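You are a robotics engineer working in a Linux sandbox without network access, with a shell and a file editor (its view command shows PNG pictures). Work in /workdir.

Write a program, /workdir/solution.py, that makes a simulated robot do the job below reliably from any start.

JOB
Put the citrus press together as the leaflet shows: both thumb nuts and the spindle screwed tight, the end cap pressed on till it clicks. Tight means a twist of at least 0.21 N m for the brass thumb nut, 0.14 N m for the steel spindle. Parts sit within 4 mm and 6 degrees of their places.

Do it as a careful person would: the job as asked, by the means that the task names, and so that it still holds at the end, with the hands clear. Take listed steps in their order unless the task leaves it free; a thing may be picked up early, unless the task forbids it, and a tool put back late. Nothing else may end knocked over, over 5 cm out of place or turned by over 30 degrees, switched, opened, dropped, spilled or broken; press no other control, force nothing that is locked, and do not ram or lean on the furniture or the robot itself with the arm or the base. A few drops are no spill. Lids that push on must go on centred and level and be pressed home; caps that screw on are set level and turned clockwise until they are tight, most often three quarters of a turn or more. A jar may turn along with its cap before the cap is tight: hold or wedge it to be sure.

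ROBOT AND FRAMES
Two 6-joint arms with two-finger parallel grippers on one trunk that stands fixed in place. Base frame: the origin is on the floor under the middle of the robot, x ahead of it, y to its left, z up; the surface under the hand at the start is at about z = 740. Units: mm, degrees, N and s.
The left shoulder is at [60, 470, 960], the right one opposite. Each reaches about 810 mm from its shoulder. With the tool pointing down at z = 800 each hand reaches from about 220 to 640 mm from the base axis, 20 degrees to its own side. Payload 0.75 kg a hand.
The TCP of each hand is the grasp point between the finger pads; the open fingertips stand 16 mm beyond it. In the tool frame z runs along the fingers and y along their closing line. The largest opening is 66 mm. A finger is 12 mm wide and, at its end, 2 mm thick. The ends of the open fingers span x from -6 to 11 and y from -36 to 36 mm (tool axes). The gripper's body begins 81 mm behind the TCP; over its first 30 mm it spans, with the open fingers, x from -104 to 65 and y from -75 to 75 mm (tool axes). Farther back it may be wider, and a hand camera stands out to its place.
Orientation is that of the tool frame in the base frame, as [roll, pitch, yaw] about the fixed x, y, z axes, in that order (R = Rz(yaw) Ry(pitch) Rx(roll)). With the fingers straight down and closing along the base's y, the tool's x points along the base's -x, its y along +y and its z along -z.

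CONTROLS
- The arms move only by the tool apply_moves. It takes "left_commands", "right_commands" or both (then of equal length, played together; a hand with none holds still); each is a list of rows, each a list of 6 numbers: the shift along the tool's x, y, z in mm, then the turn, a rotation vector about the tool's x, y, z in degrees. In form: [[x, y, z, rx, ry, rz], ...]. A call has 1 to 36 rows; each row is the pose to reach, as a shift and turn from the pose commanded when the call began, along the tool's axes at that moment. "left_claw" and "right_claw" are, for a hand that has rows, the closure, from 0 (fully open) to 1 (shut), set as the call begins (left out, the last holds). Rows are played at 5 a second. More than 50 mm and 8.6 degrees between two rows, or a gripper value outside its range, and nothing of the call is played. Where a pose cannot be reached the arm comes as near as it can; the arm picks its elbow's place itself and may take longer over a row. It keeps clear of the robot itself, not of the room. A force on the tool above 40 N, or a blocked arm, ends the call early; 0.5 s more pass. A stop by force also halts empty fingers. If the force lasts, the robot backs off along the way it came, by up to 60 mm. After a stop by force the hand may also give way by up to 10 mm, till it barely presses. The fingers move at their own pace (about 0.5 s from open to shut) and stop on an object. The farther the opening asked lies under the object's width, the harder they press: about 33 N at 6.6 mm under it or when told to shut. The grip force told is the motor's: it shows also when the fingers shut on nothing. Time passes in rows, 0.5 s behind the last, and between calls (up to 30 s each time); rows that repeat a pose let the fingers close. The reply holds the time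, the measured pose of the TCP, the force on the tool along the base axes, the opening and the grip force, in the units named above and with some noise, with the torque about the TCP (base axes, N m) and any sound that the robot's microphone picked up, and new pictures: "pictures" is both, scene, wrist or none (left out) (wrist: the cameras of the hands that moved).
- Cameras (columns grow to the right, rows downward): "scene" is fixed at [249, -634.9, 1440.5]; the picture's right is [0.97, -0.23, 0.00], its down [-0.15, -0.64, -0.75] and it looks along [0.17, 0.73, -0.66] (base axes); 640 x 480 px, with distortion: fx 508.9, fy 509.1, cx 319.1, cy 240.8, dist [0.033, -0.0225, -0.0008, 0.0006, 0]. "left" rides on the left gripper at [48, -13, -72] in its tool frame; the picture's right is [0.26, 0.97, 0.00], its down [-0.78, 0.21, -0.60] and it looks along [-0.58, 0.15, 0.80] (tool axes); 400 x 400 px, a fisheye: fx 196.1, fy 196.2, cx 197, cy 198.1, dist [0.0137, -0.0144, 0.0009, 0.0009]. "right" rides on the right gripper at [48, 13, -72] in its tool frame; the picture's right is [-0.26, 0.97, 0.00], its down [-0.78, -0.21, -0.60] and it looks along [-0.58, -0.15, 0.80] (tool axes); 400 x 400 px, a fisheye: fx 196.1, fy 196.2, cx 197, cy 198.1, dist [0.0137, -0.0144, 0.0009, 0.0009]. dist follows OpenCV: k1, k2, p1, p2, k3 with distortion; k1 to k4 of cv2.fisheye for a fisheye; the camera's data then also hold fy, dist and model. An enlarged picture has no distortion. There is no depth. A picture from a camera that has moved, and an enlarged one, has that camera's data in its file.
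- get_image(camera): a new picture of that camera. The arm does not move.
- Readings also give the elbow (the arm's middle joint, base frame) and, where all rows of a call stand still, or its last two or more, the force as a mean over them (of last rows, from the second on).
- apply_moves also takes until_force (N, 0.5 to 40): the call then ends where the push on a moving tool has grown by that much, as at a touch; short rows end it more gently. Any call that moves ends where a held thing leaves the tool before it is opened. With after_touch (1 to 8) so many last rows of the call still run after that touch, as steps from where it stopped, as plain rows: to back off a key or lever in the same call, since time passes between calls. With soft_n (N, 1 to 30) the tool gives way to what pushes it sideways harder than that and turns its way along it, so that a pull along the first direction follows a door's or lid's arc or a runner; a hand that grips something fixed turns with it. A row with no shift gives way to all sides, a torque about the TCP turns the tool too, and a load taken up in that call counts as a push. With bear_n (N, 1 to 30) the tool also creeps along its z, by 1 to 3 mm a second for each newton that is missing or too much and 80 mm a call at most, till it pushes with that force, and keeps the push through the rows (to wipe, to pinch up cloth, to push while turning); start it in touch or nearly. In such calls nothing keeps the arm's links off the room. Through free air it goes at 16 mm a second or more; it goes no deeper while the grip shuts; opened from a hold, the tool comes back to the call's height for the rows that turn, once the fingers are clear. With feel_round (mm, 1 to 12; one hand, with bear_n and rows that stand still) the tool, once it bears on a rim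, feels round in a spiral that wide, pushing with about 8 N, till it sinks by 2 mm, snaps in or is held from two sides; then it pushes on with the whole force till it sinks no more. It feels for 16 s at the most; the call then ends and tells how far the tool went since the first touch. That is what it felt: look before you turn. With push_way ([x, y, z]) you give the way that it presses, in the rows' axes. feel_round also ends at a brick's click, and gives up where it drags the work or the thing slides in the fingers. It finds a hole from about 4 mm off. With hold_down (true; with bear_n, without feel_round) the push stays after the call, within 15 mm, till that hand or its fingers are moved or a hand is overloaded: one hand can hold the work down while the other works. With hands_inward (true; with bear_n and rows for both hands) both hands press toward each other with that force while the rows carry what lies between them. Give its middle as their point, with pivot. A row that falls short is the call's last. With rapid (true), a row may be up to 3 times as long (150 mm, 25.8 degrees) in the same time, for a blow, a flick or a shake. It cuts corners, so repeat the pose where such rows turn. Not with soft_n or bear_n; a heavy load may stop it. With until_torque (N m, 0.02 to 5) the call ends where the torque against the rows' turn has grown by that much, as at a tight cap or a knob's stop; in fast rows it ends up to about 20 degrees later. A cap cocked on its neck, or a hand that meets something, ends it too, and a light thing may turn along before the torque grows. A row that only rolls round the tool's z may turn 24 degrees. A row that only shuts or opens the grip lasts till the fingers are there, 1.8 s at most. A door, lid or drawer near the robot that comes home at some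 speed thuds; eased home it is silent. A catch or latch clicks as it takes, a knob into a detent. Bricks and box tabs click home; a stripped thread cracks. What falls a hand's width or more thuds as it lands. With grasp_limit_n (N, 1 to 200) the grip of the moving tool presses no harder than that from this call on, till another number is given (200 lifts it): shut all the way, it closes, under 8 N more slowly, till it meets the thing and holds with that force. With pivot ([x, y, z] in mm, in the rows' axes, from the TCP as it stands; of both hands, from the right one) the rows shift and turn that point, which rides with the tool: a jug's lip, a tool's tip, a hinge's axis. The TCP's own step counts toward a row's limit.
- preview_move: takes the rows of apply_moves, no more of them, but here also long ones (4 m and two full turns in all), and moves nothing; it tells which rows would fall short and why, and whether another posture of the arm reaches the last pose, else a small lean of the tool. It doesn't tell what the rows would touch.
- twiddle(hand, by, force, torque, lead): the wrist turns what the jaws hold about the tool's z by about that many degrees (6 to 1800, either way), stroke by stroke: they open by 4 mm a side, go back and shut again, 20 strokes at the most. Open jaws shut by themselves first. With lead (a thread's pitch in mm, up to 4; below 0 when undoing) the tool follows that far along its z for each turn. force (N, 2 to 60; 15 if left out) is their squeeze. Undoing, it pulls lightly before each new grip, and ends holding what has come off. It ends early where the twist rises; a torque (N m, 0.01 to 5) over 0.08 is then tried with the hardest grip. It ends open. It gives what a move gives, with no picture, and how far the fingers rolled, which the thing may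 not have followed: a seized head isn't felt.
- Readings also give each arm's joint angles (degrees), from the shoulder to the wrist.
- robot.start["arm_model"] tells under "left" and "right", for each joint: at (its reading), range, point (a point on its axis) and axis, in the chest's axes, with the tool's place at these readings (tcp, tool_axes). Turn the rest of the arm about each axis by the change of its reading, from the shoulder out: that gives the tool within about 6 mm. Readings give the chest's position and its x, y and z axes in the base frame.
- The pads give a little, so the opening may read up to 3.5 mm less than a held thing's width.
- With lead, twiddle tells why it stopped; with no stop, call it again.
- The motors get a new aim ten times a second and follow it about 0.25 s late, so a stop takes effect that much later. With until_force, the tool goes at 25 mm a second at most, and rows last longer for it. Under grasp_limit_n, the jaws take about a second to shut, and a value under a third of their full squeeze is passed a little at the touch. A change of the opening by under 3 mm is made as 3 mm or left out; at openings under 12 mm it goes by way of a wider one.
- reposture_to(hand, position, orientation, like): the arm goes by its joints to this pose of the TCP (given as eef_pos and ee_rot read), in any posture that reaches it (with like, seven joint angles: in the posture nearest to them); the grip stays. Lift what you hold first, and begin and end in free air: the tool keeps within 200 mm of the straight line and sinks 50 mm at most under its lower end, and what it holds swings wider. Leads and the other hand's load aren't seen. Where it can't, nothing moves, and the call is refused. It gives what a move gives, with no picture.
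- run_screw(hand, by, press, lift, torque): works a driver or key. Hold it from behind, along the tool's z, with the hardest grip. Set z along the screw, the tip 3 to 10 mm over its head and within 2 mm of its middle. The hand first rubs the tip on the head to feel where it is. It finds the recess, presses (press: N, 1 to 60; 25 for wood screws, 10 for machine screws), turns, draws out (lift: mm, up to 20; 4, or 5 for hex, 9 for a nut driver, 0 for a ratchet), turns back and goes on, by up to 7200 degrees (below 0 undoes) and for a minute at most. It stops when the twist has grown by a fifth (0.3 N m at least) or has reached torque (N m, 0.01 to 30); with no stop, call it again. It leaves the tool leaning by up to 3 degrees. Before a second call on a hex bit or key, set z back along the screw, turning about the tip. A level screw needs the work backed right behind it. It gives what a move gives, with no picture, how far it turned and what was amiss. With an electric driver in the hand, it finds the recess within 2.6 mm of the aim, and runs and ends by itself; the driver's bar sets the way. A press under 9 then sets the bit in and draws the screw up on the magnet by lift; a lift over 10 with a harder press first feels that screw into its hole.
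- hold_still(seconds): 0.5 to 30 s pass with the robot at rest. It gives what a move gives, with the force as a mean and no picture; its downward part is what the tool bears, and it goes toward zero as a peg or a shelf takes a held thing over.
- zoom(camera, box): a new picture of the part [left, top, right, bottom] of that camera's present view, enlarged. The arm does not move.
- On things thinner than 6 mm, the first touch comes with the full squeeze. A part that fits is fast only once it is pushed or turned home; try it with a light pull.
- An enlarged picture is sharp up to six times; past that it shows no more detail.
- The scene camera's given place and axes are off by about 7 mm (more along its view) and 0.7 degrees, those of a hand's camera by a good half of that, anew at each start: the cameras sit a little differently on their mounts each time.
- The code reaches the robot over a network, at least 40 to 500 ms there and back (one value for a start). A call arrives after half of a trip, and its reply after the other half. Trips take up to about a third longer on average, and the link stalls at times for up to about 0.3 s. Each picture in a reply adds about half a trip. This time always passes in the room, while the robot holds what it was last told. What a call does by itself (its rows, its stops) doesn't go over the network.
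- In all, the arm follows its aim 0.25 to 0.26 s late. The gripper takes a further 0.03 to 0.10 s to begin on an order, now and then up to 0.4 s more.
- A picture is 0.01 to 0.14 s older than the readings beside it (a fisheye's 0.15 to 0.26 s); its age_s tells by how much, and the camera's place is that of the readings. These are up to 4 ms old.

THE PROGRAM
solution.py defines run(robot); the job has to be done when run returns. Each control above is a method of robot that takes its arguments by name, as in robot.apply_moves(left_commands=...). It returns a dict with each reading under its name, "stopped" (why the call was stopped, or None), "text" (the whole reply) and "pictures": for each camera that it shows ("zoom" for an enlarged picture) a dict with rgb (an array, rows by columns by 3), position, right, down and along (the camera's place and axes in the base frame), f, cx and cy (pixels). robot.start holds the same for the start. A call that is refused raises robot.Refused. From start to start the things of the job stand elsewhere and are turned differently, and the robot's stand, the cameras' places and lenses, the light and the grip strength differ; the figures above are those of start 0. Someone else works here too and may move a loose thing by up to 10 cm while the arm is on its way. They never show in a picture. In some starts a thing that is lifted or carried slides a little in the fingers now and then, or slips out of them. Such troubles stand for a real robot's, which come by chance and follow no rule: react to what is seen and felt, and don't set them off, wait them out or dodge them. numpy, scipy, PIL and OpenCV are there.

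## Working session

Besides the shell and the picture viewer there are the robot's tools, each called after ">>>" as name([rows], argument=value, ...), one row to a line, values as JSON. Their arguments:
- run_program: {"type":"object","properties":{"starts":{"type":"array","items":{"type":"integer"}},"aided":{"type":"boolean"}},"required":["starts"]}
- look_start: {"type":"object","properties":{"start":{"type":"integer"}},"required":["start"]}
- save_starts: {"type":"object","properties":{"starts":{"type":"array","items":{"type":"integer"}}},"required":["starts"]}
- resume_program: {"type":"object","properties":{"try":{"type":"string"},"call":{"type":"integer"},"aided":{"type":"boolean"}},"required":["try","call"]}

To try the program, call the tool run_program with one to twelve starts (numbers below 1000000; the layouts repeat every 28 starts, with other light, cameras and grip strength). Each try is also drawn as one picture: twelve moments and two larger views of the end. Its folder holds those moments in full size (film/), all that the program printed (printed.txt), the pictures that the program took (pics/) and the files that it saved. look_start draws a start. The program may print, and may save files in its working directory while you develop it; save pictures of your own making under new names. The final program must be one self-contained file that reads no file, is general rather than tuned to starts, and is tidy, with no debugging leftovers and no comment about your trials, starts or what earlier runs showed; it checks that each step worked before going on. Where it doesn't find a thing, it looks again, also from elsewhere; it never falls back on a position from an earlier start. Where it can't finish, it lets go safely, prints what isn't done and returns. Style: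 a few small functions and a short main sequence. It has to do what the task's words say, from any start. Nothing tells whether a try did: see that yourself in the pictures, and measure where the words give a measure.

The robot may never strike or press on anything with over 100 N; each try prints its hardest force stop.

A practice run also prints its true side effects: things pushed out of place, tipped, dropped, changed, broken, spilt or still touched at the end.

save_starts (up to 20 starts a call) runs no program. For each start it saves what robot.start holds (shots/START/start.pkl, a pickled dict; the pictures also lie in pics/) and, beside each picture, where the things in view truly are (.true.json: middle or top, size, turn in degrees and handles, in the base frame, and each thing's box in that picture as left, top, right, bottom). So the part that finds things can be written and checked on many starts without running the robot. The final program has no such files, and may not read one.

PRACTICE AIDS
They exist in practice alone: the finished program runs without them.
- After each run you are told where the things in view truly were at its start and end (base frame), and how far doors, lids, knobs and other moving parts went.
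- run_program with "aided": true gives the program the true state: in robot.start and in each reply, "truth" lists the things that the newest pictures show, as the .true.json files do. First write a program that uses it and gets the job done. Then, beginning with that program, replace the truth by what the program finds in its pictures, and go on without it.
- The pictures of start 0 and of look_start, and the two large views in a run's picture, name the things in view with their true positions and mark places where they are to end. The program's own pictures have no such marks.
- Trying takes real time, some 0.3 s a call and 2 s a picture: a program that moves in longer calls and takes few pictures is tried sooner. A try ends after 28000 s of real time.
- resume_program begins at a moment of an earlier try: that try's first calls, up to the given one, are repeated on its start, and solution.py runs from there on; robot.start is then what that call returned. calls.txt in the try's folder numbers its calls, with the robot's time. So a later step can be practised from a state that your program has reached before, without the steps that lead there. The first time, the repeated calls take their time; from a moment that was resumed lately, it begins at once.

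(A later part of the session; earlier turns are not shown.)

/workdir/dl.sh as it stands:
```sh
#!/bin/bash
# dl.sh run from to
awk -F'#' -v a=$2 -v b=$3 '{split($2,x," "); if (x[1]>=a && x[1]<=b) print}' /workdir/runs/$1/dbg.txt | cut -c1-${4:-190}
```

>>> run_program(starts=[99,66,47,60,59,65,67,68,69,45,57,61])

```text
start 99: the program ran to its end; ended at 2587 s after 1559 calls; force stops 0; side effects: none; picture: runs/040_start99/film.png
truly, at the start (base frame, mm): press base middle [447.0, -7.0, 857.0], turned -98.0 degrees; black drip dish middle [534.0, 273.0, 747.0], turned 69.0 degrees; juice beaker middle [532.0, 163.0, 770.0], turned -75.0 degrees; wide red bracket middle [610.0, 21.0, 744.0], turned 116.0 degrees; juice cone middle [320.0, -213.0, 763.0], turned 56.0 degrees; brass pip sieve middle [320.0, -216.0, 748.0], turned -135.0 degrees; ribbed reamer middle [323.0, -128.0, 757.0], turned -91.0 degrees; black sleeve middle [642.0, -240.0, 782.0], turned -74.0 degrees; return spring middle [562.0, -109.0, 767.0], turned -147.0 degrees; black sleeve middle [348.0, -353.0, 782.0], turned 143.0 degrees; return spring middle [395.0, -359.0, 767.0], turned -146.0 degrees; domed press plate middle [406.0, 203.0, 751.0], turned -86.0 degrees; narrow red bridge middle [327.0, 227.0, 747.0], turned -101.0 degrees; black handwheel middle [269.0, -24.0, 746.0], turned -92.0 degrees; brass thumb nut middle [342.0, -45.0, 747.0], turned -2.0 degrees; brass thumb nut middle [267.0, 46.0, 747.0], turned -2.0 degrees
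truly, at the end (base frame, mm): press base middle [380.0, 88.0, 857.0], turned -155.0 degrees; black drip dish middle [379.0, 88.0, 761.0], turned -20.0 degrees; juice beaker middle [379.0, 87.0, 788.0], turned -79.0 degrees; wide red bracket middle [380.0, 88.0, 849.0], turned 25.0 degrees; juice cone middle [380.0, 87.0, 847.0], turned 109.0 degrees; brass pip sieve middle [380.0, 87.0, 863.0], turned 173.0 degrees; ribbed reamer middle [380.0, 88.0, 881.0], turned -96.0 degrees; black sleeve middle [433.0, 113.0, 802.0], turned -34.0 degrees; return spring middle [326.0, 64.0, 880.0], turned -121.0 degrees; black sleeve middle [327.0, 65.0, 802.0], turned 152.0 degrees; return spring middle [433.0, 113.0, 880.0], turned -63.0 degrees; domed press plate middle [380.0, 88.0, 919.0], turned 25.0 degrees; narrow red bridge middle [379.0, 88.0, 954.0], turned 24.0 degrees; black handwheel middle [379.0, 88.0, 983.0], turned -23.0 degrees; brass thumb nut middle [433.0, 113.0, 968.0], turned 43.0 degrees; brass thumb nut middle [327.0, 64.0, 968.0], turned -44.0 degrees

start 66: the program ran to its end; ended at 2133 s after 1542 calls; force stops 0; side effects: none; picture: runs/040_start66/film.png
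truly, at the start (base frame, mm): press base middle [559.0, 53.0, 857.0], turned 169.0 degrees; black drip dish middle [585.0, 285.0, 747.0], turned -173.0 degrees; juice beaker middle [585.0, 182.0, 770.0], turned -61.0 degrees; wide red bracket middle [474.0, 228.0, 744.0], turned -91.0 degrees; juice cone middle [596.0, -116.0, 754.0], turned 170.0 degrees; brass pip sieve middle [466.0, -86.0, 748.0], turned -180.0 degrees; ribbed reamer middle [296.0, -6.0, 757.0], turned 39.0 degrees; black sleeve middle [398.0, -106.0, 782.0], turned -125.0 degrees; return spring middle [410.0, -2.0, 767.0], turned 73.0 degrees; black sleeve middle [656.0, -194.0, 782.0], turned 120.0 degrees; return spring middle [321.0, -361.0, 767.0], turned -126.0 degrees; domed press plate middle [393.0, 267.0, 751.0], turned -88.0 degrees; narrow red bridge middle [288.0, 281.0, 747.0], turned -113.0 degrees; black handwheel middle [319.0, -139.0, 746.0], turned 149.0 degrees; brass thumb nut middle [415.0, 63.0, 747.0], turned 175.0 degrees; brass thumb nut middle [524.0, -131.0, 747.0], turned -9.0 degrees
truly, at the end (base frame, mm): press base middle [361.0, 95.0, 857.0], turned -177.0 degrees; black drip dish middle [360.0, 94.0, 761.0], turned 172.0 degrees; juice beaker middle [360.0, 94.0, 788.0], turned -150.0 degrees; wide red bracket middle [361.0, 96.0, 849.0], turned 3.0 degrees; juice cone middle [361.0, 95.0, 847.0], turned -97.0 degrees; brass pip sieve middle [361.0, 95.0, 863.0], turned -87.0 degrees; ribbed reamer middle [362.0, 95.0, 881.0], turned 42.0 degrees; black sleeve middle [303.0, 92.0, 802.0], turned -139.0 degrees; return spring middle [303.0, 91.0, 880.0], turned 46.0 degrees; black sleeve middle [419.0, 98.0, 802.0], turned 154.0 degrees; return spring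 middle [419.0, 99.0, 880.0], turned -123.0 degrees; domed press plate middle [360.0, 95.0, 919.0], turned 3.0 degrees; narrow red bridge middle [360.0, 95.0, 954.0], turned 3.0 degrees; black handwheel middle [360.0, 95.0, 983.0], turned 108.0 degrees; brass thumb nut middle [303.0, 92.0, 968.0], turned 114.0 degrees; brass thumb nut middle [419.0, 98.0, 968.0], turned 60.0 degrees

start 47: the program ran to its end; ended at 2038 s after 1434 calls; force stops 0; side effects: none; picture: runs/040_start47/film.png
truly, at the start (base frame, mm): press base middle [540.0, -32.0, 857.0], turned 32.0 degrees; black drip dish middle [479.0, 365.0, 747.0], turned -26.0 degrees; juice beaker middle [626.0, 127.0, 770.0], turned -94.0 degrees; wide red bracket middle [503.0, 202.0, 744.0], turned -110.0 degrees; juice cone middle [635.0, -220.0, 755.0], turned -78.0 degrees; brass pip sieve middle [325.0, -227.0, 748.0], turned -93.0 degrees; ribbed reamer middle [280.0, -326.0, 757.0], turned -102.0 degrees; black sleeve middle [289.0, -378.0, 782.0], turned -156.0 degrees; return spring middle [283.0, -38.0, 767.0], turned 13.0 degrees; black sleeve middle [741.0, -252.0, 782.0], turned -7.0 degrees; return spring middle [358.0, -298.0, 767.0], turned -171.0 degrees; domed press plate middle [334.0, 310.0, 751.0], turned -40.0 degrees; narrow red bridge middle [298.0, 100.0, 747.0], turned 116.0 degrees; black handwheel middle [367.0, -120.0, 746.0], turned 86.0 degrees; brass thumb nut middle [416.0, 100.0, 747.0], turned 92.0 degrees; brass thumb nut middle [620.0, 246.0, 747.0], turned -92.0 degrees
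truly, at the end (base frame, mm): press base middle [347.0, 119.0, 857.0], turned -41.0 degrees; black drip dish middle [347.0, 119.0, 761.0], turned -84.0 degrees; juice beaker middle [349.0, 119.0, 788.0], turned -178.0 degrees; wide red bracket middle [347.0, 119.0, 849.0], turned 139.0 degrees; juice cone middle [348.0, 119.0, 847.0], turned -16.0 degrees; brass pip sieve middle [348.0, 118.0, 863.0], turned -55.0 degrees; ribbed reamer middle [347.0, 119.0, 881.0], turned -143.0 degrees; black sleeve middle [303.0, 157.0, 802.0], turned 178.0 degrees; return spring middle [303.0, 157.0, 880.0], turned -14.0 degrees; black sleeve middle [391.0, 82.0, 802.0], turned 57.0 degrees; return spring middle [392.0, 82.0, 880.0], turned -94.0 degrees; domed press plate middle [347.0, 119.0, 919.0], turned -41.0 degrees; narrow red bridge middle [346.0, 119.0, 954.0], turned 139.0 degrees; black handwheel middle [346.0, 119.0, 983.0], turned 165.0 degrees; brass thumb nut middle [303.0, 157.0, 968.0], turned 31.0 degrees; brass thumb nut middle [391.0, 81.0, 968.0], turned -112.0 degrees

start 60: the program ran to its end; ended at 3586 s after 1940 calls; force stops 0; side effects: none; picture: runs/040_start60/film.png
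truly, at the start (base frame, mm): press base middle [566.0, -72.0, 857.0], turned 9.0 degrees; black drip dish middle [691.0, 281.0, 747.0], turned 47.0 degrees; juice beaker middle [600.0, 151.0, 770.0], turned -92.0 degrees; wide red bracket middle [480.0, 220.0, 744.0], turned -90.0 degrees; juice cone middle [313.0, -208.0, 770.0], turned 54.0 degrees; brass pip sieve middle [292.0, -205.0, 748.0], turned -79.0 degrees; ribbed reamer middle [428.0, -110.0, 757.0], turned 167.0 degrees; black sleeve middle [663.0, -320.0, 782.0], turned 53.0 degrees; return spring middle [546.0, 23.0, 767.0], turned -27.0 degrees; black sleeve middle [639.0, -215.0, 782.0], turned -134.0 degrees; return spring middle [275.0, -378.0, 767.0], turned -138.0 degrees; domed press plate middle [388.0, 236.0, 751.0], turned -101.0 degrees; narrow red bridge middle [294.0, 256.0, 747.0], turned 75.0 degrees; black handwheel middle [354.0, 56.0, 746.0], turned 1.0 degrees; brass thumb nut middle [384.0, -17.0, 747.0], turned -144.0 degrees; brass thumb nut middle [438.0, 94.0, 747.0], turned 83.0 degrees
truly, at the end (base frame, mm): press base middle [437.0, 185.0, 857.0], turned -85.0 degrees; black drip dish middle [436.0, 185.0, 761.0], turned 58.0 degrees; juice beaker middle [438.0, 184.0, 788.0], turned -64.0 degrees; wide red bracket middle [437.0, 185.0, 849.0], turned 95.0 degrees; juice cone middle [438.0, 184.0, 847.0], turned 112.0 degrees; brass pip sieve middle [439.0, 183.0, 863.0], turned -107.0 degrees; ribbed reamer middle [440.0, 183.0, 881.0], turned -129.0 degrees; black sleeve middle [443.0, 127.0, 802.0], turned 88.0 degrees; return spring middle [432.0, 242.0, 880.0], turned -37.0 degrees; black sleeve middle [432.0, 242.0, 802.0], turned -41.0 degrees; return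 spring middle [443.0, 127.0, 880.0], turned -178.0 degrees; domed press plate middle [438.0, 184.0, 919.0], turned -85.0 degrees; narrow red bridge middle [437.0, 185.0, 954.0], turned 95.0 degrees; black handwheel middle [437.0, 184.0, 983.0], turned 52.0 degrees; brass thumb nut middle [442.0, 127.0, 968.0], turned -156.0 degrees; brass thumb nut middle [432.0, 242.0, 968.0], turned 166.0 degrees

start 59: the program ran to its end; ended at 3288 s after 2508 calls; force stops 0; side effects: cp wheel on the floor; picture: runs/040_start59/film.png
truly, at the start (base frame, mm): press base middle [599.0, 124.0, 857.0], turned -161.0 degrees; black drip dish middle [655.0, 445.0, 747.0], turned -11.0 degrees; juice beaker middle [745.0, 404.0, 770.0], turned 118.0 degrees; wide red bracket middle [530.0, 370.0, 744.0], turned -90.0 degrees; juice cone middle [325.0, -68.0, 755.0], turned 119.0 degrees; brass pip sieve middle [367.0, -88.0, 748.0], turned -107.0 degrees; ribbed reamer middle [328.0, -203.0, 757.0], turned -19.0 degrees; black sleeve middle [382.0, 65.0, 782.0], turned -179.0 degrees; return spring middle [446.0, 87.0, 767.0], turned 122.0 degrees; black sleeve middle [415.0, -229.0, 782.0], turned -162.0 degrees; return spring middle [640.0, 12.0, 767.0], turned 116.0 degrees; domed press plate middle [439.0, 348.0, 751.0], turned -83.0 degrees; narrow red bridge middle [345.0, 309.0, 747.0], turned -89.0 degrees; black handwheel middle [438.0, 205.0, 746.0], turned 40.0 degrees; brass thumb nut middle [712.0, 258.0, 747.0], turned -66.0 degrees; brass thumb nut middle [604.0, 329.0, 747.0], turned -162.0 degrees
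truly, at the end (base frame, mm): press base middle [393.0, 103.0, 857.0], turned -157.0 degrees; black drip dish middle [394.0, 103.0, 761.0], turned -51.0 degrees; juice beaker middle [396.0, 102.0, 788.0], turned 67.0 degrees; wide red bracket middle [394.0, 103.0, 849.0], turned -157.0 degrees; juice cone middle [394.0, 103.0, 847.0], turned 96.0 degrees; brass pip sieve middle [395.0, 103.0, 863.0], turned -145.0 degrees; ribbed reamer middle [396.0, 104.0, 881.0], turned -13.0 degrees; black sleeve middle [341.0, 80.0, 802.0], turned -123.0 degrees; return spring middle [341.0, 80.0, 880.0], turned 130.0 degrees; black sleeve middle [447.0, 125.0, 802.0], turned -123.0 degrees; return spring middle [448.0, 125.0, 880.0], turned 78.0 degrees; domed press plate middle [394.0, 103.0, 919.0], turned 23.0 degrees; narrow red bridge middle [393.0, 102.0, 954.0], turned 23.0 degrees; black handwheel middle [-268.0, 1311.0, 6.0], turned -6.0 degrees; brass thumb nut middle [447.0, 125.0, 968.0], turned -100.0 degrees; brass thumb nut middle [340.0, 80.0, 968.0], turned 136.0 degrees

start 65: the program ran to its end; ended at 3047 s after 1777 calls; force stops 0; side effects: none; picture: runs/040_start65/film.png
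truly, at the start (base frame, mm): press base middle [489.0, -74.0, 857.0], turned -89.0 degrees; black drip dish middle [652.0, 108.0, 747.0], turned -76.0 degrees; juice beaker middle [622.0, 19.0, 770.0], turned 154.0 degrees; wide red bracket middle [506.0, 128.0, 744.0], turned -81.0 degrees; juice cone middle [334.0, -84.0, 754.0], turned -163.0 degrees; brass pip sieve middle [351.0, -324.0, 748.0], turned -97.0 degrees; ribbed reamer middle [310.0, -404.0, 757.0], turned 89.0 degrees; black sleeve middle [625.0, -173.0, 782.0], turned 48.0 degrees; return spring middle [645.0, -97.0, 767.0], turned -70.0 degrees; black sleeve middle [294.0, -216.0, 782.0], turned -81.0 degrees; return spring middle [344.0, -241.0, 767.0], turned 89.0 degrees; domed press plate middle [377.0, 162.0, 751.0], turned -75.0 degrees; narrow red bridge middle [282.0, 111.0, 747.0], turned 98.0 degrees; black handwheel middle [255.0, -110.0, 746.0], turned 34.0 degrees; brass thumb nut middle [360.0, -177.0, 747.0], turned -30.0 degrees; brass thumb nut middle [352.0, -10.0, 747.0], turned -102.0 degrees
truly, at the end (base frame, mm): press base middle [371.0, 82.0, 857.0], turned -133.0 degrees; black drip dish middle [370.0, 81.0, 761.0], turned -122.0 degrees; juice beaker middle [371.0, 81.0, 788.0], turned 159.0 degrees; wide red bracket middle [371.0, 82.0, 849.0], turned -133.0 degrees; juice cone middle [371.0, 81.0, 847.0], turned -177.0 degrees; brass pip sieve middle [371.0, 82.0, 863.0], turned -110.0 degrees; ribbed reamer middle [370.0, 82.0, 881.0], turned 136.0 degrees; black sleeve middle [411.0, 124.0, 802.0], turned -53.0 degrees; return spring middle [410.0, 124.0, 880.0], turned -23.0 degrees; black sleeve middle [331.0, 40.0, 802.0], turned -125.0 degrees; return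 spring middle [330.0, 40.0, 880.0], turned 148.0 degrees; domed press plate middle [371.0, 82.0, 919.0], turned 47.0 degrees; narrow red bridge middle [370.0, 82.0, 954.0], turned 47.0 degrees; black handwheel middle [370.0, 82.0, 983.0], turned -24.0 degrees; brass thumb nut middle [410.0, 124.0, 968.0], turned -11.0 degrees; brass thumb nut middle [331.0, 40.0, 968.0], turned -33.0 degrees

start 67: the program ran to its end; ended at 2866 s after 1921 calls; force stops 0; side effects: none; picture: runs/040_start67/film.png
truly, at the start (base frame, mm): press base middle [608.0, -78.0, 857.0], turned -92.0 degrees; black drip dish middle [443.0, 51.0, 747.0], turned -37.0 degrees; juice beaker middle [483.0, -68.0, 770.0], turned 132.0 degrees; wide red bracket middle [554.0, 216.0, 744.0], turned -126.0 degrees; juice cone middle [368.0, -412.0, 754.0], turned -131.0 degrees; brass pip sieve middle [366.0, -239.0, 748.0], turned -161.0 degrees; ribbed reamer middle [367.0, -309.0, 757.0], turned -4.0 degrees; black sleeve middle [338.0, -134.0, 782.0], turned 125.0 degrees; return spring middle [432.0, -308.0, 767.0], turned -150.0 degrees; black sleeve middle [628.0, -278.0, 787.0], turned 160.0 degrees; return spring middle [432.0, -206.0, 767.0], turned 150.0 degrees; domed press plate middle [423.0, 189.0, 751.0], turned -87.0 degrees; narrow red bridge middle [358.0, 168.0, 747.0], turned -91.0 degrees; black handwheel middle [400.0, -449.0, 746.0], turned -74.0 degrees; brass thumb nut middle [560.0, 71.0, 747.0], turned -19.0 degrees; brass thumb nut middle [445.0, -149.0, 747.0], turned -28.0 degrees
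truly, at the end (base frame, mm): press base middle [462.0, 189.0, 857.0], turned -98.0 degrees; black drip dish middle [462.0, 188.0, 761.0], turned 71.0 degrees; juice beaker middle [462.0, 187.0, 788.0], turned -145.0 degrees; wide red bracket middle [462.0, 189.0, 849.0], turned -98.0 degrees; juice cone middle [463.0, 189.0, 847.0], turned -63.0 degrees; brass pip sieve middle [462.0, 189.0, 863.0], turned -153.0 degrees; ribbed reamer middle [463.0, 189.0, 881.0], turned 4.0 degrees; black sleeve middle [454.0, 132.0, 802.0], turned -170.0 degrees; return spring middle [454.0, 131.0, 880.0], turned -120.0 degrees; black sleeve middle [470.0, 246.0, 802.0], turned -61.0 degrees; return spring middle [469.0, 246.0, 880.0], turned -157.0 degrees; domed press plate middle [462.0, 190.0, 919.0], turned -98.0 degrees; narrow red bridge middle [462.0, 190.0, 954.0], turned -97.0 degrees; black handwheel middle [461.0, 190.0, 983.0], turned -23.0 degrees; brass thumb nut middle [454.0, 132.0, 968.0], turned -108.0 degrees; brass thumb nut middle [469.0, 247.0, 968.0], turned 16.0 degrees

start 68: the program ran to its end; ended at 2200 s after 1475 calls; force stops 0; side effects: none; picture: runs/040_start68/film.png
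truly, at the start (base frame, mm): press base middle [452.0, 31.0, 857.0], turned -96.0 degrees; black drip dish middle [585.0, 213.0, 747.0], turned 48.0 degrees; juice beaker middle [339.0, 128.0, 770.0], turned 101.0 degrees; wide red bracket middle [490.0, 296.0, 744.0], turned -85.0 degrees; juice cone middle [322.0, -352.0, 754.0], turned 69.0 degrees; brass pip sieve middle [270.0, -139.0, 748.0], turned -1.0 degrees; ribbed reamer middle [271.0, -274.0, 757.0], turned 68.0 degrees; black sleeve middle [546.0, 15.0, 782.0], turned -164.0 degrees; return spring middle [325.0, -110.0, 767.0], turned -93.0 degrees; black sleeve middle [600.0, -230.0, 782.0], turned -5.0 degrees; return spring middle [376.0, -92.0, 767.0], turned 111.0 degrees; domed press plate middle [353.0, 264.0, 751.0], turned -90.0 degrees; narrow red bridge middle [272.0, 199.0, 747.0], turned -92.0 degrees; black handwheel middle [307.0, 40.0, 746.0], turned -45.0 degrees; brass thumb nut middle [336.0, -43.0, 747.0], turned 164.0 degrees; brass thumb nut middle [485.0, 166.0, 747.0], turned 10.0 degrees
truly, at the end (base frame, mm): press base middle [382.0, 94.0, 857.0], turned -146.0 degrees; black drip dish middle [382.0, 92.0, 761.0], turned -10.0 degrees; juice beaker middle [383.0, 91.0, 788.0], turned 58.0 degrees; wide red bracket middle [382.0, 94.0, 849.0], turned 34.0 degrees; juice cone middle [383.0, 95.0, 847.0], turned 119.0 degrees; brass pip sieve middle [383.0, 95.0, 863.0], turned 34.0 degrees; ribbed reamer middle [384.0, 95.0, 881.0], turned 88.0 degrees; black sleeve middle [431.0, 126.0, 802.0], turned 171.0 degrees; return spring middle [334.0, 60.0, 880.0], turned -90.0 degrees; black sleeve middle [334.0, 61.0, 802.0], turned 29.0 degrees; return spring middle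 [431.0, 125.0, 880.0], turned 99.0 degrees; domed press plate middle [383.0, 93.0, 919.0], turned 34.0 degrees; narrow red bridge middle [382.0, 93.0, 954.0], turned 34.0 degrees; black handwheel middle [382.0, 93.0, 983.0], turned -40.0 degrees; brass thumb nut middle [430.0, 126.0, 968.0], turned 98.0 degrees; brass thumb nut middle [334.0, 61.0, 968.0], turned 7.0 degrees

start 69: the program ran to its end; ended at 2153 s after 1492 calls; force stops 0; side effects: none; picture: runs/040_start69/film.png
truly, at the start (base frame, mm): press base middle [480.0, -20.0, 857.0], turned -90.0 degrees; black drip dish middle [569.0, 321.0, 747.0], turned -15.0 degrees; juice beaker middle [607.0, -57.0, 770.0], turned -135.0 degrees; wide red bracket middle [569.0, 202.0, 744.0], turned -170.0 degrees; juice cone middle [332.0, -157.0, 754.0], turned 160.0 degrees; brass pip sieve middle [297.0, 6.0, 748.0], turned -49.0 degrees; ribbed reamer middle [355.0, -286.0, 757.0], turned 42.0 degrees; black sleeve middle [496.0, -143.0, 782.0], turned 120.0 degrees; return spring middle [638.0, -229.0, 767.0], turned -66.0 degrees; black sleeve middle [283.0, -239.0, 782.0], turned -142.0 degrees; return spring middle [637.0, -172.0, 767.0], turned -6.0 degrees; domed press plate middle [412.0, 200.0, 751.0], turned 108.0 degrees; narrow red bridge middle [312.0, 156.0, 747.0], turned -102.0 degrees; black handwheel middle [337.0, -380.0, 746.0], turned 111.0 degrees; brass thumb nut middle [343.0, -114.0, 747.0], turned 52.0 degrees; brass thumb nut middle [371.0, -16.0, 747.0], turned -126.0 degrees
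truly, at the end (base frame, mm): press base middle [432.0, 132.0, 857.0], turned -113.0 degrees; black drip dish middle [433.0, 132.0, 761.0], turned 8.0 degrees; juice beaker middle [434.0, 132.0, 788.0], turned 12.0 degrees; wide red bracket middle [433.0, 132.0, 849.0], turned -113.0 degrees; juice cone middle [433.0, 131.0, 847.0], turned -147.0 degrees; brass pip sieve middle [433.0, 132.0, 863.0], turned -71.0 degrees; ribbed reamer middle [433.0, 132.0, 881.0], turned 34.0 degrees; return spring middle [456.0, 185.0, 880.0], turned 76.0 degrees; black sleeve middle [410.0, 79.0, 802.0], turned -164.0 degrees; return spring middle [410.0, 79.0, 880.0], turned 17.0 degrees; domed press plate middle [433.0, 133.0, 919.0], turned 67.0 degrees; narrow red bridge middle [433.0, 133.0, 954.0], turned -113.0 degrees; black handwheel middle [433.0, 133.0, 983.0], turned 104.0 degrees; brass thumb nut middle [455.0, 185.0, 968.0], turned 8.0 degrees; brass thumb nut middle [410.0, 79.0, 968.0], turned -83.0 degrees; steel spindle middle [433.0, 133.0, 967.0], turned -118.0 degrees

start 45: the program ran to its end; ended at 2525 s after 1391 calls; force stops 0; side effects: none; picture: runs/040_start45/film.png
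truly, at the start (base frame, mm): press base middle [480.0, 75.0, 857.0], turned -89.0 degrees; black drip dish middle [601.0, 135.0, 747.0], turned -116.0 degrees; juice beaker middle [641.0, 286.0, 770.0], turned -84.0 degrees; wide red bracket middle [459.0, 272.0, 744.0], turned -89.0 degrees; juice cone middle [649.0, -230.0, 755.0], turned -78.0 degrees; brass pip sieve middle [326.0, -132.0, 748.0], turned -101.0 degrees; ribbed reamer middle [267.0, -272.0, 757.0], turned 6.0 degrees; black sleeve middle [549.0, -111.0, 787.0], turned -108.0 degrees; return spring middle [615.0, 70.0, 767.0], turned 174.0 degrees; black sleeve middle [646.0, 7.0, 782.0], turned 60.0 degrees; return spring middle [295.0, -67.0, 767.0], turned 154.0 degrees; domed press plate middle [629.0, 400.0, 751.0], turned -27.0 degrees; narrow red bridge middle [310.0, 339.0, 747.0], turned -65.0 degrees; black handwheel middle [311.0, 31.0, 746.0], turned 166.0 degrees; brass thumb nut middle [319.0, 136.0, 747.0], turned 152.0 degrees; brass thumb nut middle [546.0, 290.0, 747.0], turned 110.0 degrees
truly, at the end (base frame, mm): press base middle [375.0, 86.0, 857.0], turned -148.0 degrees; black drip dish middle [375.0, 87.0, 761.0], turned -111.0 degrees; juice beaker middle [375.0, 89.0, 788.0], turned -97.0 degrees; wide red bracket middle [375.0, 87.0, 849.0], turned -148.0 degrees; juice cone middle [377.0, 87.0, 847.0], turned 22.0 degrees; brass pip sieve middle [377.0, 86.0, 863.0], turned -114.0 degrees; ribbed reamer middle [377.0, 86.0, 881.0], turned -10.0 degrees; black sleeve middle [326.0, 55.0, 802.0], turned -92.0 degrees; return spring middle [425.0, 116.0, 880.0], turned 159.0 degrees; black sleeve middle [424.0, 117.0, 802.0], turned 32.0 degrees; return spring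 middle [327.0, 55.0, 880.0], turned 96.0 degrees; domed press plate middle [376.0, 86.0, 919.0], turned 32.0 degrees; narrow red bridge middle [374.0, 86.0, 954.0], turned 32.0 degrees; black handwheel middle [374.0, 86.0, 983.0], turned -161.0 degrees; brass thumb nut middle [326.0, 55.0, 968.0], turned 15.0 degrees; brass thumb nut middle [424.0, 117.0, 968.0], turned 14.0 degrees

start 57: the program ran to its end; ended at 2353 s after 1413 calls; force stops 0; side effects: none; picture: runs/040_start57/film.png
truly, at the start (base frame, mm): press base middle [449.0, 123.0, 857.0], turned -88.0 degrees; black drip dish middle [628.0, 314.0, 747.0], turned -85.0 degrees; juice beaker middle [708.0, 296.0, 770.0], turned 82.0 degrees; wide red bracket middle [539.0, 308.0, 744.0], turned -92.0 degrees; juice cone middle [352.0, -39.0, 754.0], turned -156.0 degrees; brass pip sieve middle [295.0, -163.0, 748.0], turned -110.0 degrees; ribbed reamer middle [314.0, -246.0, 757.0], turned -56.0 degrees; black sleeve middle [642.0, -131.0, 782.0], turned 98.0 degrees; return spring middle [519.0, -287.0, 767.0], turned 11.0 degrees; black sleeve middle [548.0, -28.0, 782.0], turned 60.0 degrees; return spring middle [385.0, -222.0, 767.0], turned 22.0 degrees; domed press plate middle [381.0, 322.0, 751.0], turned -88.0 degrees; narrow red bridge middle [299.0, 342.0, 747.0], turned -78.0 degrees; black handwheel middle [336.0, 193.0, 746.0], turned 79.0 degrees; brass thumb nut middle [357.0, 115.0, 747.0], turned 83.0 degrees; brass thumb nut middle [546.0, 162.0, 747.0], turned 58.0 degrees
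truly, at the end (base frame, mm): press base middle [408.0, 120.0, 857.0], turned -111.0 degrees; black drip dish middle [409.0, 119.0, 761.0], turned -126.0 degrees; juice beaker middle [410.0, 118.0, 788.0], turned 61.0 degrees; wide red bracket middle [408.0, 120.0, 849.0], turned 69.0 degrees; juice cone middle [409.0, 120.0, 847.0], turned 45.0 degrees; brass pip sieve middle [410.0, 120.0, 863.0], turned -56.0 degrees; ribbed reamer middle [410.0, 121.0, 881.0], turned -63.0 degrees; black sleeve middle [387.0, 66.0, 802.0], turned 167.0 degrees; return spring middle [388.0, 66.0, 880.0], turned -9.0 degrees; return spring middle [429.0, 174.0, 880.0], turned 123.0 degrees; domed press plate middle [409.0, 120.0, 919.0], turned -111.0 degrees; narrow red bridge middle [408.0, 120.0, 954.0], turned -111.0 degrees; black handwheel middle [408.0, 120.0, 983.0], turned 72.0 degrees; brass thumb nut middle [428.0, 174.0, 968.0], turned 65.0 degrees; brass thumb nut middle [387.0, 66.0, 968.0], turned 88.0 degrees; steel spindle middle [408.0, 120.0, 967.0], turned -95.0 degrees

start 61: the program ran to its end; ended at 2260 s after 1490 calls; force stops 0; side effects: none; picture: runs/040_start61/film.png
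truly, at the start (base frame, mm): press base middle [483.0, -44.0, 857.0], turned -87.0 degrees; black drip dish middle [612.0, 225.0, 747.0], turned -18.0 degrees; juice beaker middle [595.0, -20.0, 770.0], turned 14.0 degrees; wide red bracket middle [522.0, 145.0, 744.0], turned 97.0 degrees; juice cone middle [608.0, -125.0, 754.0], turned -61.0 degrees; brass pip sieve middle [353.0, -89.0, 748.0], turned 94.0 degrees; ribbed reamer middle [289.0, -262.0, 757.0], turned -54.0 degrees; black sleeve middle [358.0, -402.0, 782.0], turned -31.0 degrees; return spring middle [343.0, -322.0, 767.0], turned -109.0 degrees; black sleeve middle [689.0, -133.0, 782.0], turned -149.0 degrees; return spring middle [366.0, -168.0, 767.0], turned 3.0 degrees; domed press plate middle [394.0, 192.0, 751.0], turned -90.0 degrees; narrow red bridge middle [274.0, 137.0, 747.0], turned 93.0 degrees; black handwheel middle [303.0, 0.0, 746.0], turned -68.0 degrees; brass thumb nut middle [647.0, 80.0, 747.0], turned 108.0 degrees; brass thumb nut middle [381.0, 29.0, 747.0], turned 6.0 degrees
truly, at the end (base frame, mm): press base middle [413.0, 124.0, 857.0], turned -102.0 degrees; black drip dish middle [414.0, 123.0, 761.0], turned 33.0 degrees; juice beaker middle [415.0, 123.0, 788.0], turned 139.0 degrees; wide red bracket middle [413.0, 123.0, 849.0], turned -102.0 degrees; juice cone middle [415.0, 123.0, 847.0], turned -42.0 degrees; brass pip sieve middle [414.0, 123.0, 863.0], turned 111.0 degrees; ribbed reamer middle [415.0, 122.0, 881.0], turned 23.0 degrees; black sleeve middle [425.0, 180.0, 802.0], turned 48.0 degrees; return spring middle [402.0, 68.0, 880.0], turned -32.0 degrees; black sleeve middle [402.0, 67.0, 802.0], turned -87.0 degrees; return spring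 middle [426.0, 180.0, 880.0], turned 66.0 degrees; domed press plate middle [414.0, 123.0, 919.0], turned -102.0 degrees; narrow red bridge middle [412.0, 124.0, 954.0], turned 78.0 degrees; black handwheel middle [413.0, 123.0, 983.0], turned -35.0 degrees; brass thumb nut middle [401.0, 67.0, 968.0], turned 87.0 degrees; brass thumb nut middle [425.0, 181.0, 968.0], turned 12.0 degrees
```

```bash
cd /workdir; python3 sm.py 040
```

```text
== 040_start45 handw:l0 towed [420 70] 58 nut:l0 towed [374 79] 32 dish:l45 OK beake:l50 OK sleev:r62 OK sleev:l55 ~ OK brack:l10 OK cone:r60 OK sieve:l45 OK reame:r0 reame:l35 OK sprin:r35 OK sprin:l35 OK plate:l0 ~ OK bridg:l0 OK nut:l0 ~ OK n32 n31 OK nut:l0 OK n29 n28 n30 OK spind:r70 ~ OK n26 OK handw:l0 OK cap:l37 OK (snap#1384) OK 
  2523.1 #1391 The press is put together. 
   | 2523.1 s, real 2821 s cpu 222 s 271 MB
== 040_start47 cap:r0 nut:l0 (STOP#152) 
  194.9 #152 Trouble: stopped in row 5 (left hand): the held thing left the tool; the commanded pose is now the measured one [go, go, follow, follow, play]
   nut:l0 towed [498  2] -5 bridg:l0 nut:l25 towed [421 49] -22 towed [357 116] -42 dish:l45 OK beake:l50 OK sleev:r55 OK sleev:r55 OK brack:l10 OK cone:r60 OK sieve:r45 OK reame:r45 OK sprin:l35 OK sprin:r35 OK plate:l0 OK bridg:l0 OK nut:l25 OK n34 OK nut:l25 OK n34 OK spind:r70 OK n32 OK handw:r45 OK cap:l37 OK (snap#1427) OK 
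  2037.4 #1434 The press is put together. 
   | 2037.4 s, real 2479 s cpu 266 s 258 MB
== 040_start57 nut:l0 handw:l0 towed [408 120] -110 dish:l45 OK beake:l60 OK sleev:l62 OK sleev:r62 ~ OK brack:l10 ~ ~ OK cone:l0 
  753.2 #471 Trouble: the juice cone is not where it was [put_in, fetch, pick, approach, confirm]
   cone:l45 OK sieve:l45 OK reame:r0 reame:l0 OK sprin:r35 sprin:l35 OK sprin:r35 OK plate:l0 ~ OK bridg:l0 OK nut:l0 OK n35 OK nut:l25 OK n33 OK spind:r55 OK n31 OK handw:l0 OK cap:l37 OK (snap#1406) OK 
  2351.8 #1413 The press is put together. 
   | 2351.8 s, real 2644 s cpu 230 s 272 MB
== 040_start59 sleev:l0 sprin:l35 spind:l90 cap:l0 handw:l0 towed [498 109] 14 towed [397 98] 9 towed [387 107] 15 dish:l45 OK beake:l50 OK sleev:l62 OK sleev:r62 (seated false) (seated false) 
  766.0 #509 Trouble: the sleeve does not sit in its place [put_in, release, inspect]
   MISSING ['sleeve'] OK brack:l10 (STOP#642) 
  935.6 #642 Trouble: stopped in row 20 (left hand): the held thing left the tool; the commanded pose is now the measured one [travel, fly, follow, follow, play]
   MISSING ['bracket'] OK cone:l60 OK sieve:l45 OK reame:l45 OK sprin:r35 OK 
  1309.5 #918 Trouble: the spring cannot be got to its place [put_in, fetch, next_move]
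   
  1402.6 #1012 Trouble: the spring cannot be got to its place [put_in, fetch, next_move]
   sprin:l55 
  1511.5 #1114 Trouble: the left arm fell short [go, follow, follow, play, act]
   sprin:l55 ~ OK plate:l0 OK bridg:l0 OK nut:l25 OK n29 n25 n36 OK nut:l38 OK n30 n30 OK spind:l40 OK n27 OK handw:l25 
  2621.2 #1844 Trouble: the handwheel is not in the fingers as it was [put_in, fetch, watch]
   (STOP#1847) 
  2627.6 #1847 Trouble: stopped in row 1 (left hand): the held thing left the tool; the commanded pose is now the measured one [travel, fly, follow, follow, play]
   MISSING ['handwheel'] MISSING ['handwheel'] 
  2714.8 #1940 Trouble: the handwheel was not found [put_in, fetch]
   MISSING ['handwheel'] MISSING ['handwheel'] 
  2807.1 #2036 Trouble: the handwheel was not found [put_in, fetch]
   MISSING ['handwheel'] MISSING ['handwheel'] 
  2899.2 #2129 Trouble: the handwheel was not found [put_in, fetch]
   MISSING ['handwheel'] MISSING ['handwheel'] 
  2991.2 #2222 Trouble: the handwheel was not found [put_in, fetch]
   MISSING ['handwheel'] MISSING ['handwheel'] 
  3082.4 #2310 Trouble: the handwheel was not found [put_in, fetch]
   MISSING ['handwheel'] MISSING ['handwheel'] 
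  3175.1 #2406 Trouble: the handwheel was not found [put_in, fetch]
   MISSING ['handwheel'] MISSING ['handwheel'] 
  3267.4 #2500 Trouble: the handwheel was not found [put_in, fetch]
   
  3288.2 #2508 Given up (too many tries). Not done: handwheel, end cap [run]
   | 3288.2 s, real 3525 s cpu 324 s 285 MB
== 040_start60 plate:l0 brack:l0 (STOP#155) 
  260.1 #155 Trouble: stopped in row 5 (left hand): the held thing left the tool; the commanded pose is now the measured one [travel, fly, follow, follow, play]
   beake:l25 sprin:l35 nut:l0 towed [559  2] -43 sprin:l35 towed [515 84] -58 towed [475 173] -65 towed [442 185] -81 dish:l45 OK beake:l60 ~ OK sleev:r35 sleev:l55 OK sleev:r62 OK brack:l10 OK cone:l60 (STOP#745) 
  1363.7 #745 Trouble: stopped in row 4 (left hand): the held thing left the tool; the commanded pose is now the measured one [go, go, follow, follow, play]
   cone:l45 
  1522.8 #854 Trouble: the left hand stays 5 mm off its aim [put_in, fetch, pick, approach, steer]
   cone:l60 OK sieve:r25 sieve:l0 OK reame:l45 OK sprin:l35 OK sprin:r55 OK plate:l0 ~ OK bridg:l0 OK nut:l0 OK n28 n27 n34 OK nut:l25 OK n26 n26 n23 n26 OK spind:r70 OK n30 OK handw:l0 OK cap:l37 OK (snap#1933) OK 
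  3584.8 #1940 The press is put together. 
   | 3584.8 s, real 3812 s cpu 237 s 268 MB
== 040_start61 plate:l0 brack:l0 nut:l0 towed [451  49] -79 towed [413 123] -101 dish:l45 OK beake:r35 beake:l60 OK sleev:r0 sleev:l62 ~ OK sleev:r62 OK brack:l10 OK cone:r25 cone:l45 OK sieve:l45 OK reame:r0 reame:l35 OK sprin:l55 OK sprin:r35 OK plate:l0 OK bridg:l0 OK nut:l0 OK n23 n23 n25 n25 OK nut:l48 OK n25 n31 OK spind:r55 OK n30 OK handw:l0 OK cap:l0 ~ OK (snap#1483) OK 
  2259.2 #1490 The press is put together. 
   | 2259.2 s, real 2584 s cpu 187 s 270 MB
== 040_start65 plate:l25 brack:l0 towed [458 17] 100 dish:l45 dish:l0 nut:r0 bridg:l0 dish:r0 brack:l0 towed [408 70] 71 bridg:l0 towed [368 81] 47 dish:r35 dish:l45 OK beake:l50 OK sleev:r55 OK sleev:r35 sleev:l55 ~ OK brack:l10 ~ ~ OK cone:l45 OK sieve:r0 sieve:l45 OK reame:r0 reame:l0 OK sprin:r35 OK sprin:r35 sprin:l35 OK plate:l25 OK bridg:l0 OK nut:r25 OK n33 OK nut:r48 OK n32 n29 OK spind:r90 spind:r40 ~ OK n27 OK handw:r35 OK cap:r37 OK (snap#1770) OK 
  3046.0 #1777 The press is put together. 
   | 3046.0 s, real 3364 s cpu 445 s 268 MB
== 040_start66 sprin:l35 cap:l0 nut:l0 towed [459  63] -7 
  304.3 #235 Trouble: the left arm fell short [go, follow, follow, play, act]
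   towed [360  93] 2 dish:l45 
  434.6 #356 Trouble: the drip dish is not where it was [put_in, fetch, pick, approach, confirm]
   dish:l45 OK beake:l60 ~ ~ OK sleev:r62 OK sleev:r62 OK brack:l10 OK cone:r45 OK sieve:r45 OK reame:r45 OK sprin:r35 OK sprin:r55 OK plate:l0 OK bridg:l0 OK nut:l25 OK n32 n30 OK nut:r48 OK n30 n31 OK spind:r40 ~ OK n27 OK handw:r35 OK cap:l0 OK (snap#1535) OK 
  2132.9 #1542 The press is put together. 
   | 2132.9 s, real 2505 s cpu 195 s 268 MB
== 040_start67 beake:r25 nut:l25 dish:l0 towed [557 -23] 115 plate:l35 brack:l10 nut:l0 dish:l35 towed [522 69] 108 towed [500 167] 103 towed [464 188] 83 dish:l45 ~ OK beake:l60 OK sleev:l55 ~ OK sleev:r35 sleev:l62 OK brack:l10 ~ OK cone:r0 cone:l0 OK sieve:r0 sieve:l0 OK reame:r0 reame:l0 
  1358.2 #894 Trouble: the left hand stays 6 mm off its aim [put_in, fetch, pick, approach, steer]
   reame:l0 OK sprin:r55 OK sprin:r35 sprin:l35 OK plate:l0 OK bridg:l35 (STOP#1234) 
  1777.0 #1234 Trouble: stopped in row 5 (left hand): the held thing left the tool; the commanded pose is now the measured one [go, go, follow, follow, play]
   bridg:l0 ~ OK nut:l0 OK n32 n32 OK nut:l48 OK n33 OK spind:r70 OK n27 OK handw:r0 handw:l0 OK cap:r37 cap:l0 OK (snap#1915) OK 
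  2865.3 #1921 The press is put together. 
   | 2865.3 s, real 3147 s cpu 318 s 273 MB
== 040_start68 beake:l0 nut:l0 handw:l0 towed [406 77] 52 towed [379 91] 35 dish:l45 OK beake:l50 OK sleev:r62 OK sleev:l55 ~ OK brack:l10 ~ OK handw:l0 cone:r0 cone:l0 OK sieve:r0 sieve:l0 OK reame:r0 reame:l0 OK sprin:l35 OK sprin:l35 OK plate:l0 OK bridg:l0 OK nut:l0 OK n30 n31 OK nut:l25 OK n28 n35 OK spind:r125 spind:r70 ~ OK n26 OK handw:l0 OK cap:l37 OK (snap#1468) OK 
  2199.6 #1475 The press is put together. 
   | 2199.6 s, real 2620 s cpu 276 s 261 MB
== 040_start69 plate:l0 brack:l25 towed [466 79] -88 towed [429 130] -113 dish:l45 OK beake:r35 beake:l60 ~ OK sleev:l55 OK sleev:r55 OK brack:l25 brack:l10 OK cone:l60 OK sieve:l0 OK reame:r0 reame:l0 OK sprin:r35 sprin:l35 OK sprin:r35 OK plate:l0 ~ OK bridg:l0 ~ OK nut:l0 
  1256.7 #909 Trouble: the thumb nut is not where it was [put_in, fetch, pick, approach, confirm]
   nut:l38 ~ OK n33 OK nut:r38 OK n26 n35 OK spind:r55 OK n33 OK handw:r45 OK cap:r48 OK (snap#1485) OK 
  2152.1 #1492 The press is put together. 
   | 2152.1 s, real 2464 s cpu 185 s 271 MB
== 040_start99 MISSING ['pip sieve'] MISSING ['pip sieve'] plate:l0 nut:l0 nut:r0 towed [411 52] 52 towed [379  88] 24 dish:l45 OK beake:l60 OK sleev:r55 OK sleev:r55 OK brack:l44 brack:l10 OK cone:r60 OK MISSING ['pip sieve'] 
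  1001.4 #641 Trouble: the pip sieve was not found [put_in, fetch]
   sieve:r0 sieve:l45 OK reame:l35 OK sprin:r35 OK sprin:r55 OK plate:l0 OK bridg:l0 OK nut:l25 ~ OK n34 OK nut:l25 ~ OK n34 OK spind:r90 spind:r70 OK n27 OK handw:l0 OK cap:r37 OK (snap#1552) OK 
  2585.3 #1559 The press is put together. 
   | 2585.3 s, real 2792 s cpu 212 s 301 MB
```

```bash
cd /workdir; ./dl.sh 040_start59 1815 1850 220; ls runs/040_start59 | grep -v '^v0\|^v1\|^v2' | head -40
```

```text
2579.2 #1816   look l r50 base 0.72 n83 s1.0; bridge 0.72 n247 s1.7; nut 0.85 n131 s1.0; nut 0.73 n121 s1.0; plate 0.70 n335 s3.4; spring 0.85 n29 s0.4; spindle 0.74 n186 s1.6
2579.2 #1817   look r r50 base 0.88 n63 s0.2; bridge 0.94 n275 s1.7; nut 0.81 n111 s0.5; nut 0.79 n119 s0.5; plate 0.58 n266 s1.0; spring 0.86 n55 s0.2; spindle 0.61 n169 s0.9
2579.2 #1817 DONE spindle offset [0. 0. 0.] [0. 0. 0.]
2579.2 #1817 CHECKPOINT spindle
2592.3 #1822     follow r 35 to [ 17. -15. 134. -89. -58.  64.] dq [ 0.   0.4  0.2 -0.4  0.2 -0.1]
2593.1 #1823 PICK handwheel left [601. 255.] -> [397. 103. 977.] tilt 25 cost 3.0
2601.4 #1825     follow l 28 to [-23.  37.  80.   6.  39. -12.] dq [-0.2  0.1 -0.6 -0.1  0.9 -0. ]
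2603.7 #1828   look l r49 handwheel 0.76 n201 s0.5
2605.6 #1829     go l by [ -1.3   1.9 -74.4] err [-0.8  1.8  0.4] 0.18 F [ 1. -0.  2.] 
2605.6 #1830   look l r49 handwheel 0.86 n245 s0.8
2606.9 #1831     go l by [ 0.8 -2.   0.5] err [-1.2  1.7 -1.4] 0.70 F [-5.  3.  2.] 
2608.0 #1832     go l by [ 1.2 -1.7  1.4] err [-0.   0.3 -0.7] 0.17 F [ 4. -2. -2.] 
2609.4 #1833     go l by [  0.   -0.3 -16.2] err [-2.6  1.4 -2.1] 0.87 F [-7.  2.  5.] 
2610.5 #1834     go l by [ 2.6 -1.4  2.1] err [ 0.2 -0.  -0.3] 0.21 F [-1.  1. -1.] 
2613.6 #1836     go l by [ 0.  0. 15.] err [-0.7  0.1 -0.6] 0.34 F [ 5. -3. -3.] 
2615.3 #1837     go l by [ 0.4  0.5 76.6] err [-1.  -1.4 -1.6] 0.33 F [-0. -1. -3.] 
2615.3 #1838   look l r49 handwheel 0.83 n230 s0.3
2615.3 #1838   held gap 54.2 in hand [-0.1  -0.07  0.65  0.12  0.66 -0.06]
2620.3 #1839     follow l 18 to [-53.  12.  83.  14.  64. -34.] dq [-0.1 -0.   0.4  0.   0.4 -0.3]
2621.2 #1841   look l r49 handwheel 0.79 n217 s3.5; bridge 0.83 n120 s2.1; nut 0.89 n19 s0.8; spindle 0.80 n59 s0.9
2621.2 #1842   look l r37 X handwheel 0.22 n334 s2.9; bridge 0.58 n133 s2.0; X spindle 0.21 n83 s1.3
2621.2 #1843   look l r49 base 0.99 n23 s0.8; X handwheel 0.27 n215 s1.9; bridge 0.89 n123 s1.1; nut 0.69 n45 s0.5; spindle 0.77 n55 s1.2
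2621.2 #1844   look l r63 base 0.77 n66 s0.7; X handwheel 0.34 n148 s2.6; bridge 0.89 n112 s1.6; nut 0.73 n102 s0.5; plate 0.59 n107 s0.3; spindle 0.85 n36 s0.4
2621.2 #1844 PRINT Trouble: the handwheel is not in the fingers as it was ['put_in', 'fetch', 'watch']
2621.2 #1845   look l r49 base 0.99 n23 s0.5; X handwheel 0.38 n196 s2.1; bridge 0.80 n123 s0.8; nut 0.68 n44 s0.5; spindle 0.77 n55 s0.8
2621.2 #1846   look l r63 base 0.78 n66 s0.6; X handwheel 0.37 n134 s2.0; bridge 0.91 n112 s1.5; nut 0.69 n102 s0.4; plate 0.57 n105 s0.2; spindle 0.82 n36 s0.3
2627.6 #1847 apply_moves STOPPED stopped in row 1 (left hand): the held thing left the tool; the commanded pose is now the measured one
2627.6 #1847 PRINT Trouble: stopped in row 1 (left hand): the held thing left the tool; the commanded pose is now the measured one ['travel', 'fly', 'follow', 'follow', 'play']
2630.7 #1849     go l by [ 0.  0. 15.] err [ 0.2 -1.3  8. ] 1.43 F [ 0. -0. -2.] 
calls.txt
ck_beaker.pkl
ck_bracket.pkl
ck_bridge.pkl
ck_cone.pkl
ck_dish.pkl
ck_nut+.pkl
ck_nut-.pkl
ck_plate.pkl
ck_reamer.pkl
ck_sieve.pkl
ck_sleeve+.pkl
ck_sleeve-.pkl
ck_spindle.pkl
ck_spring+.pkl
ck_spring-.pkl
ck_survey.pkl
ck_towed.pkl
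dbg.txt
film
film.png
log.pkl
pics
printed.txt
solution.py
```

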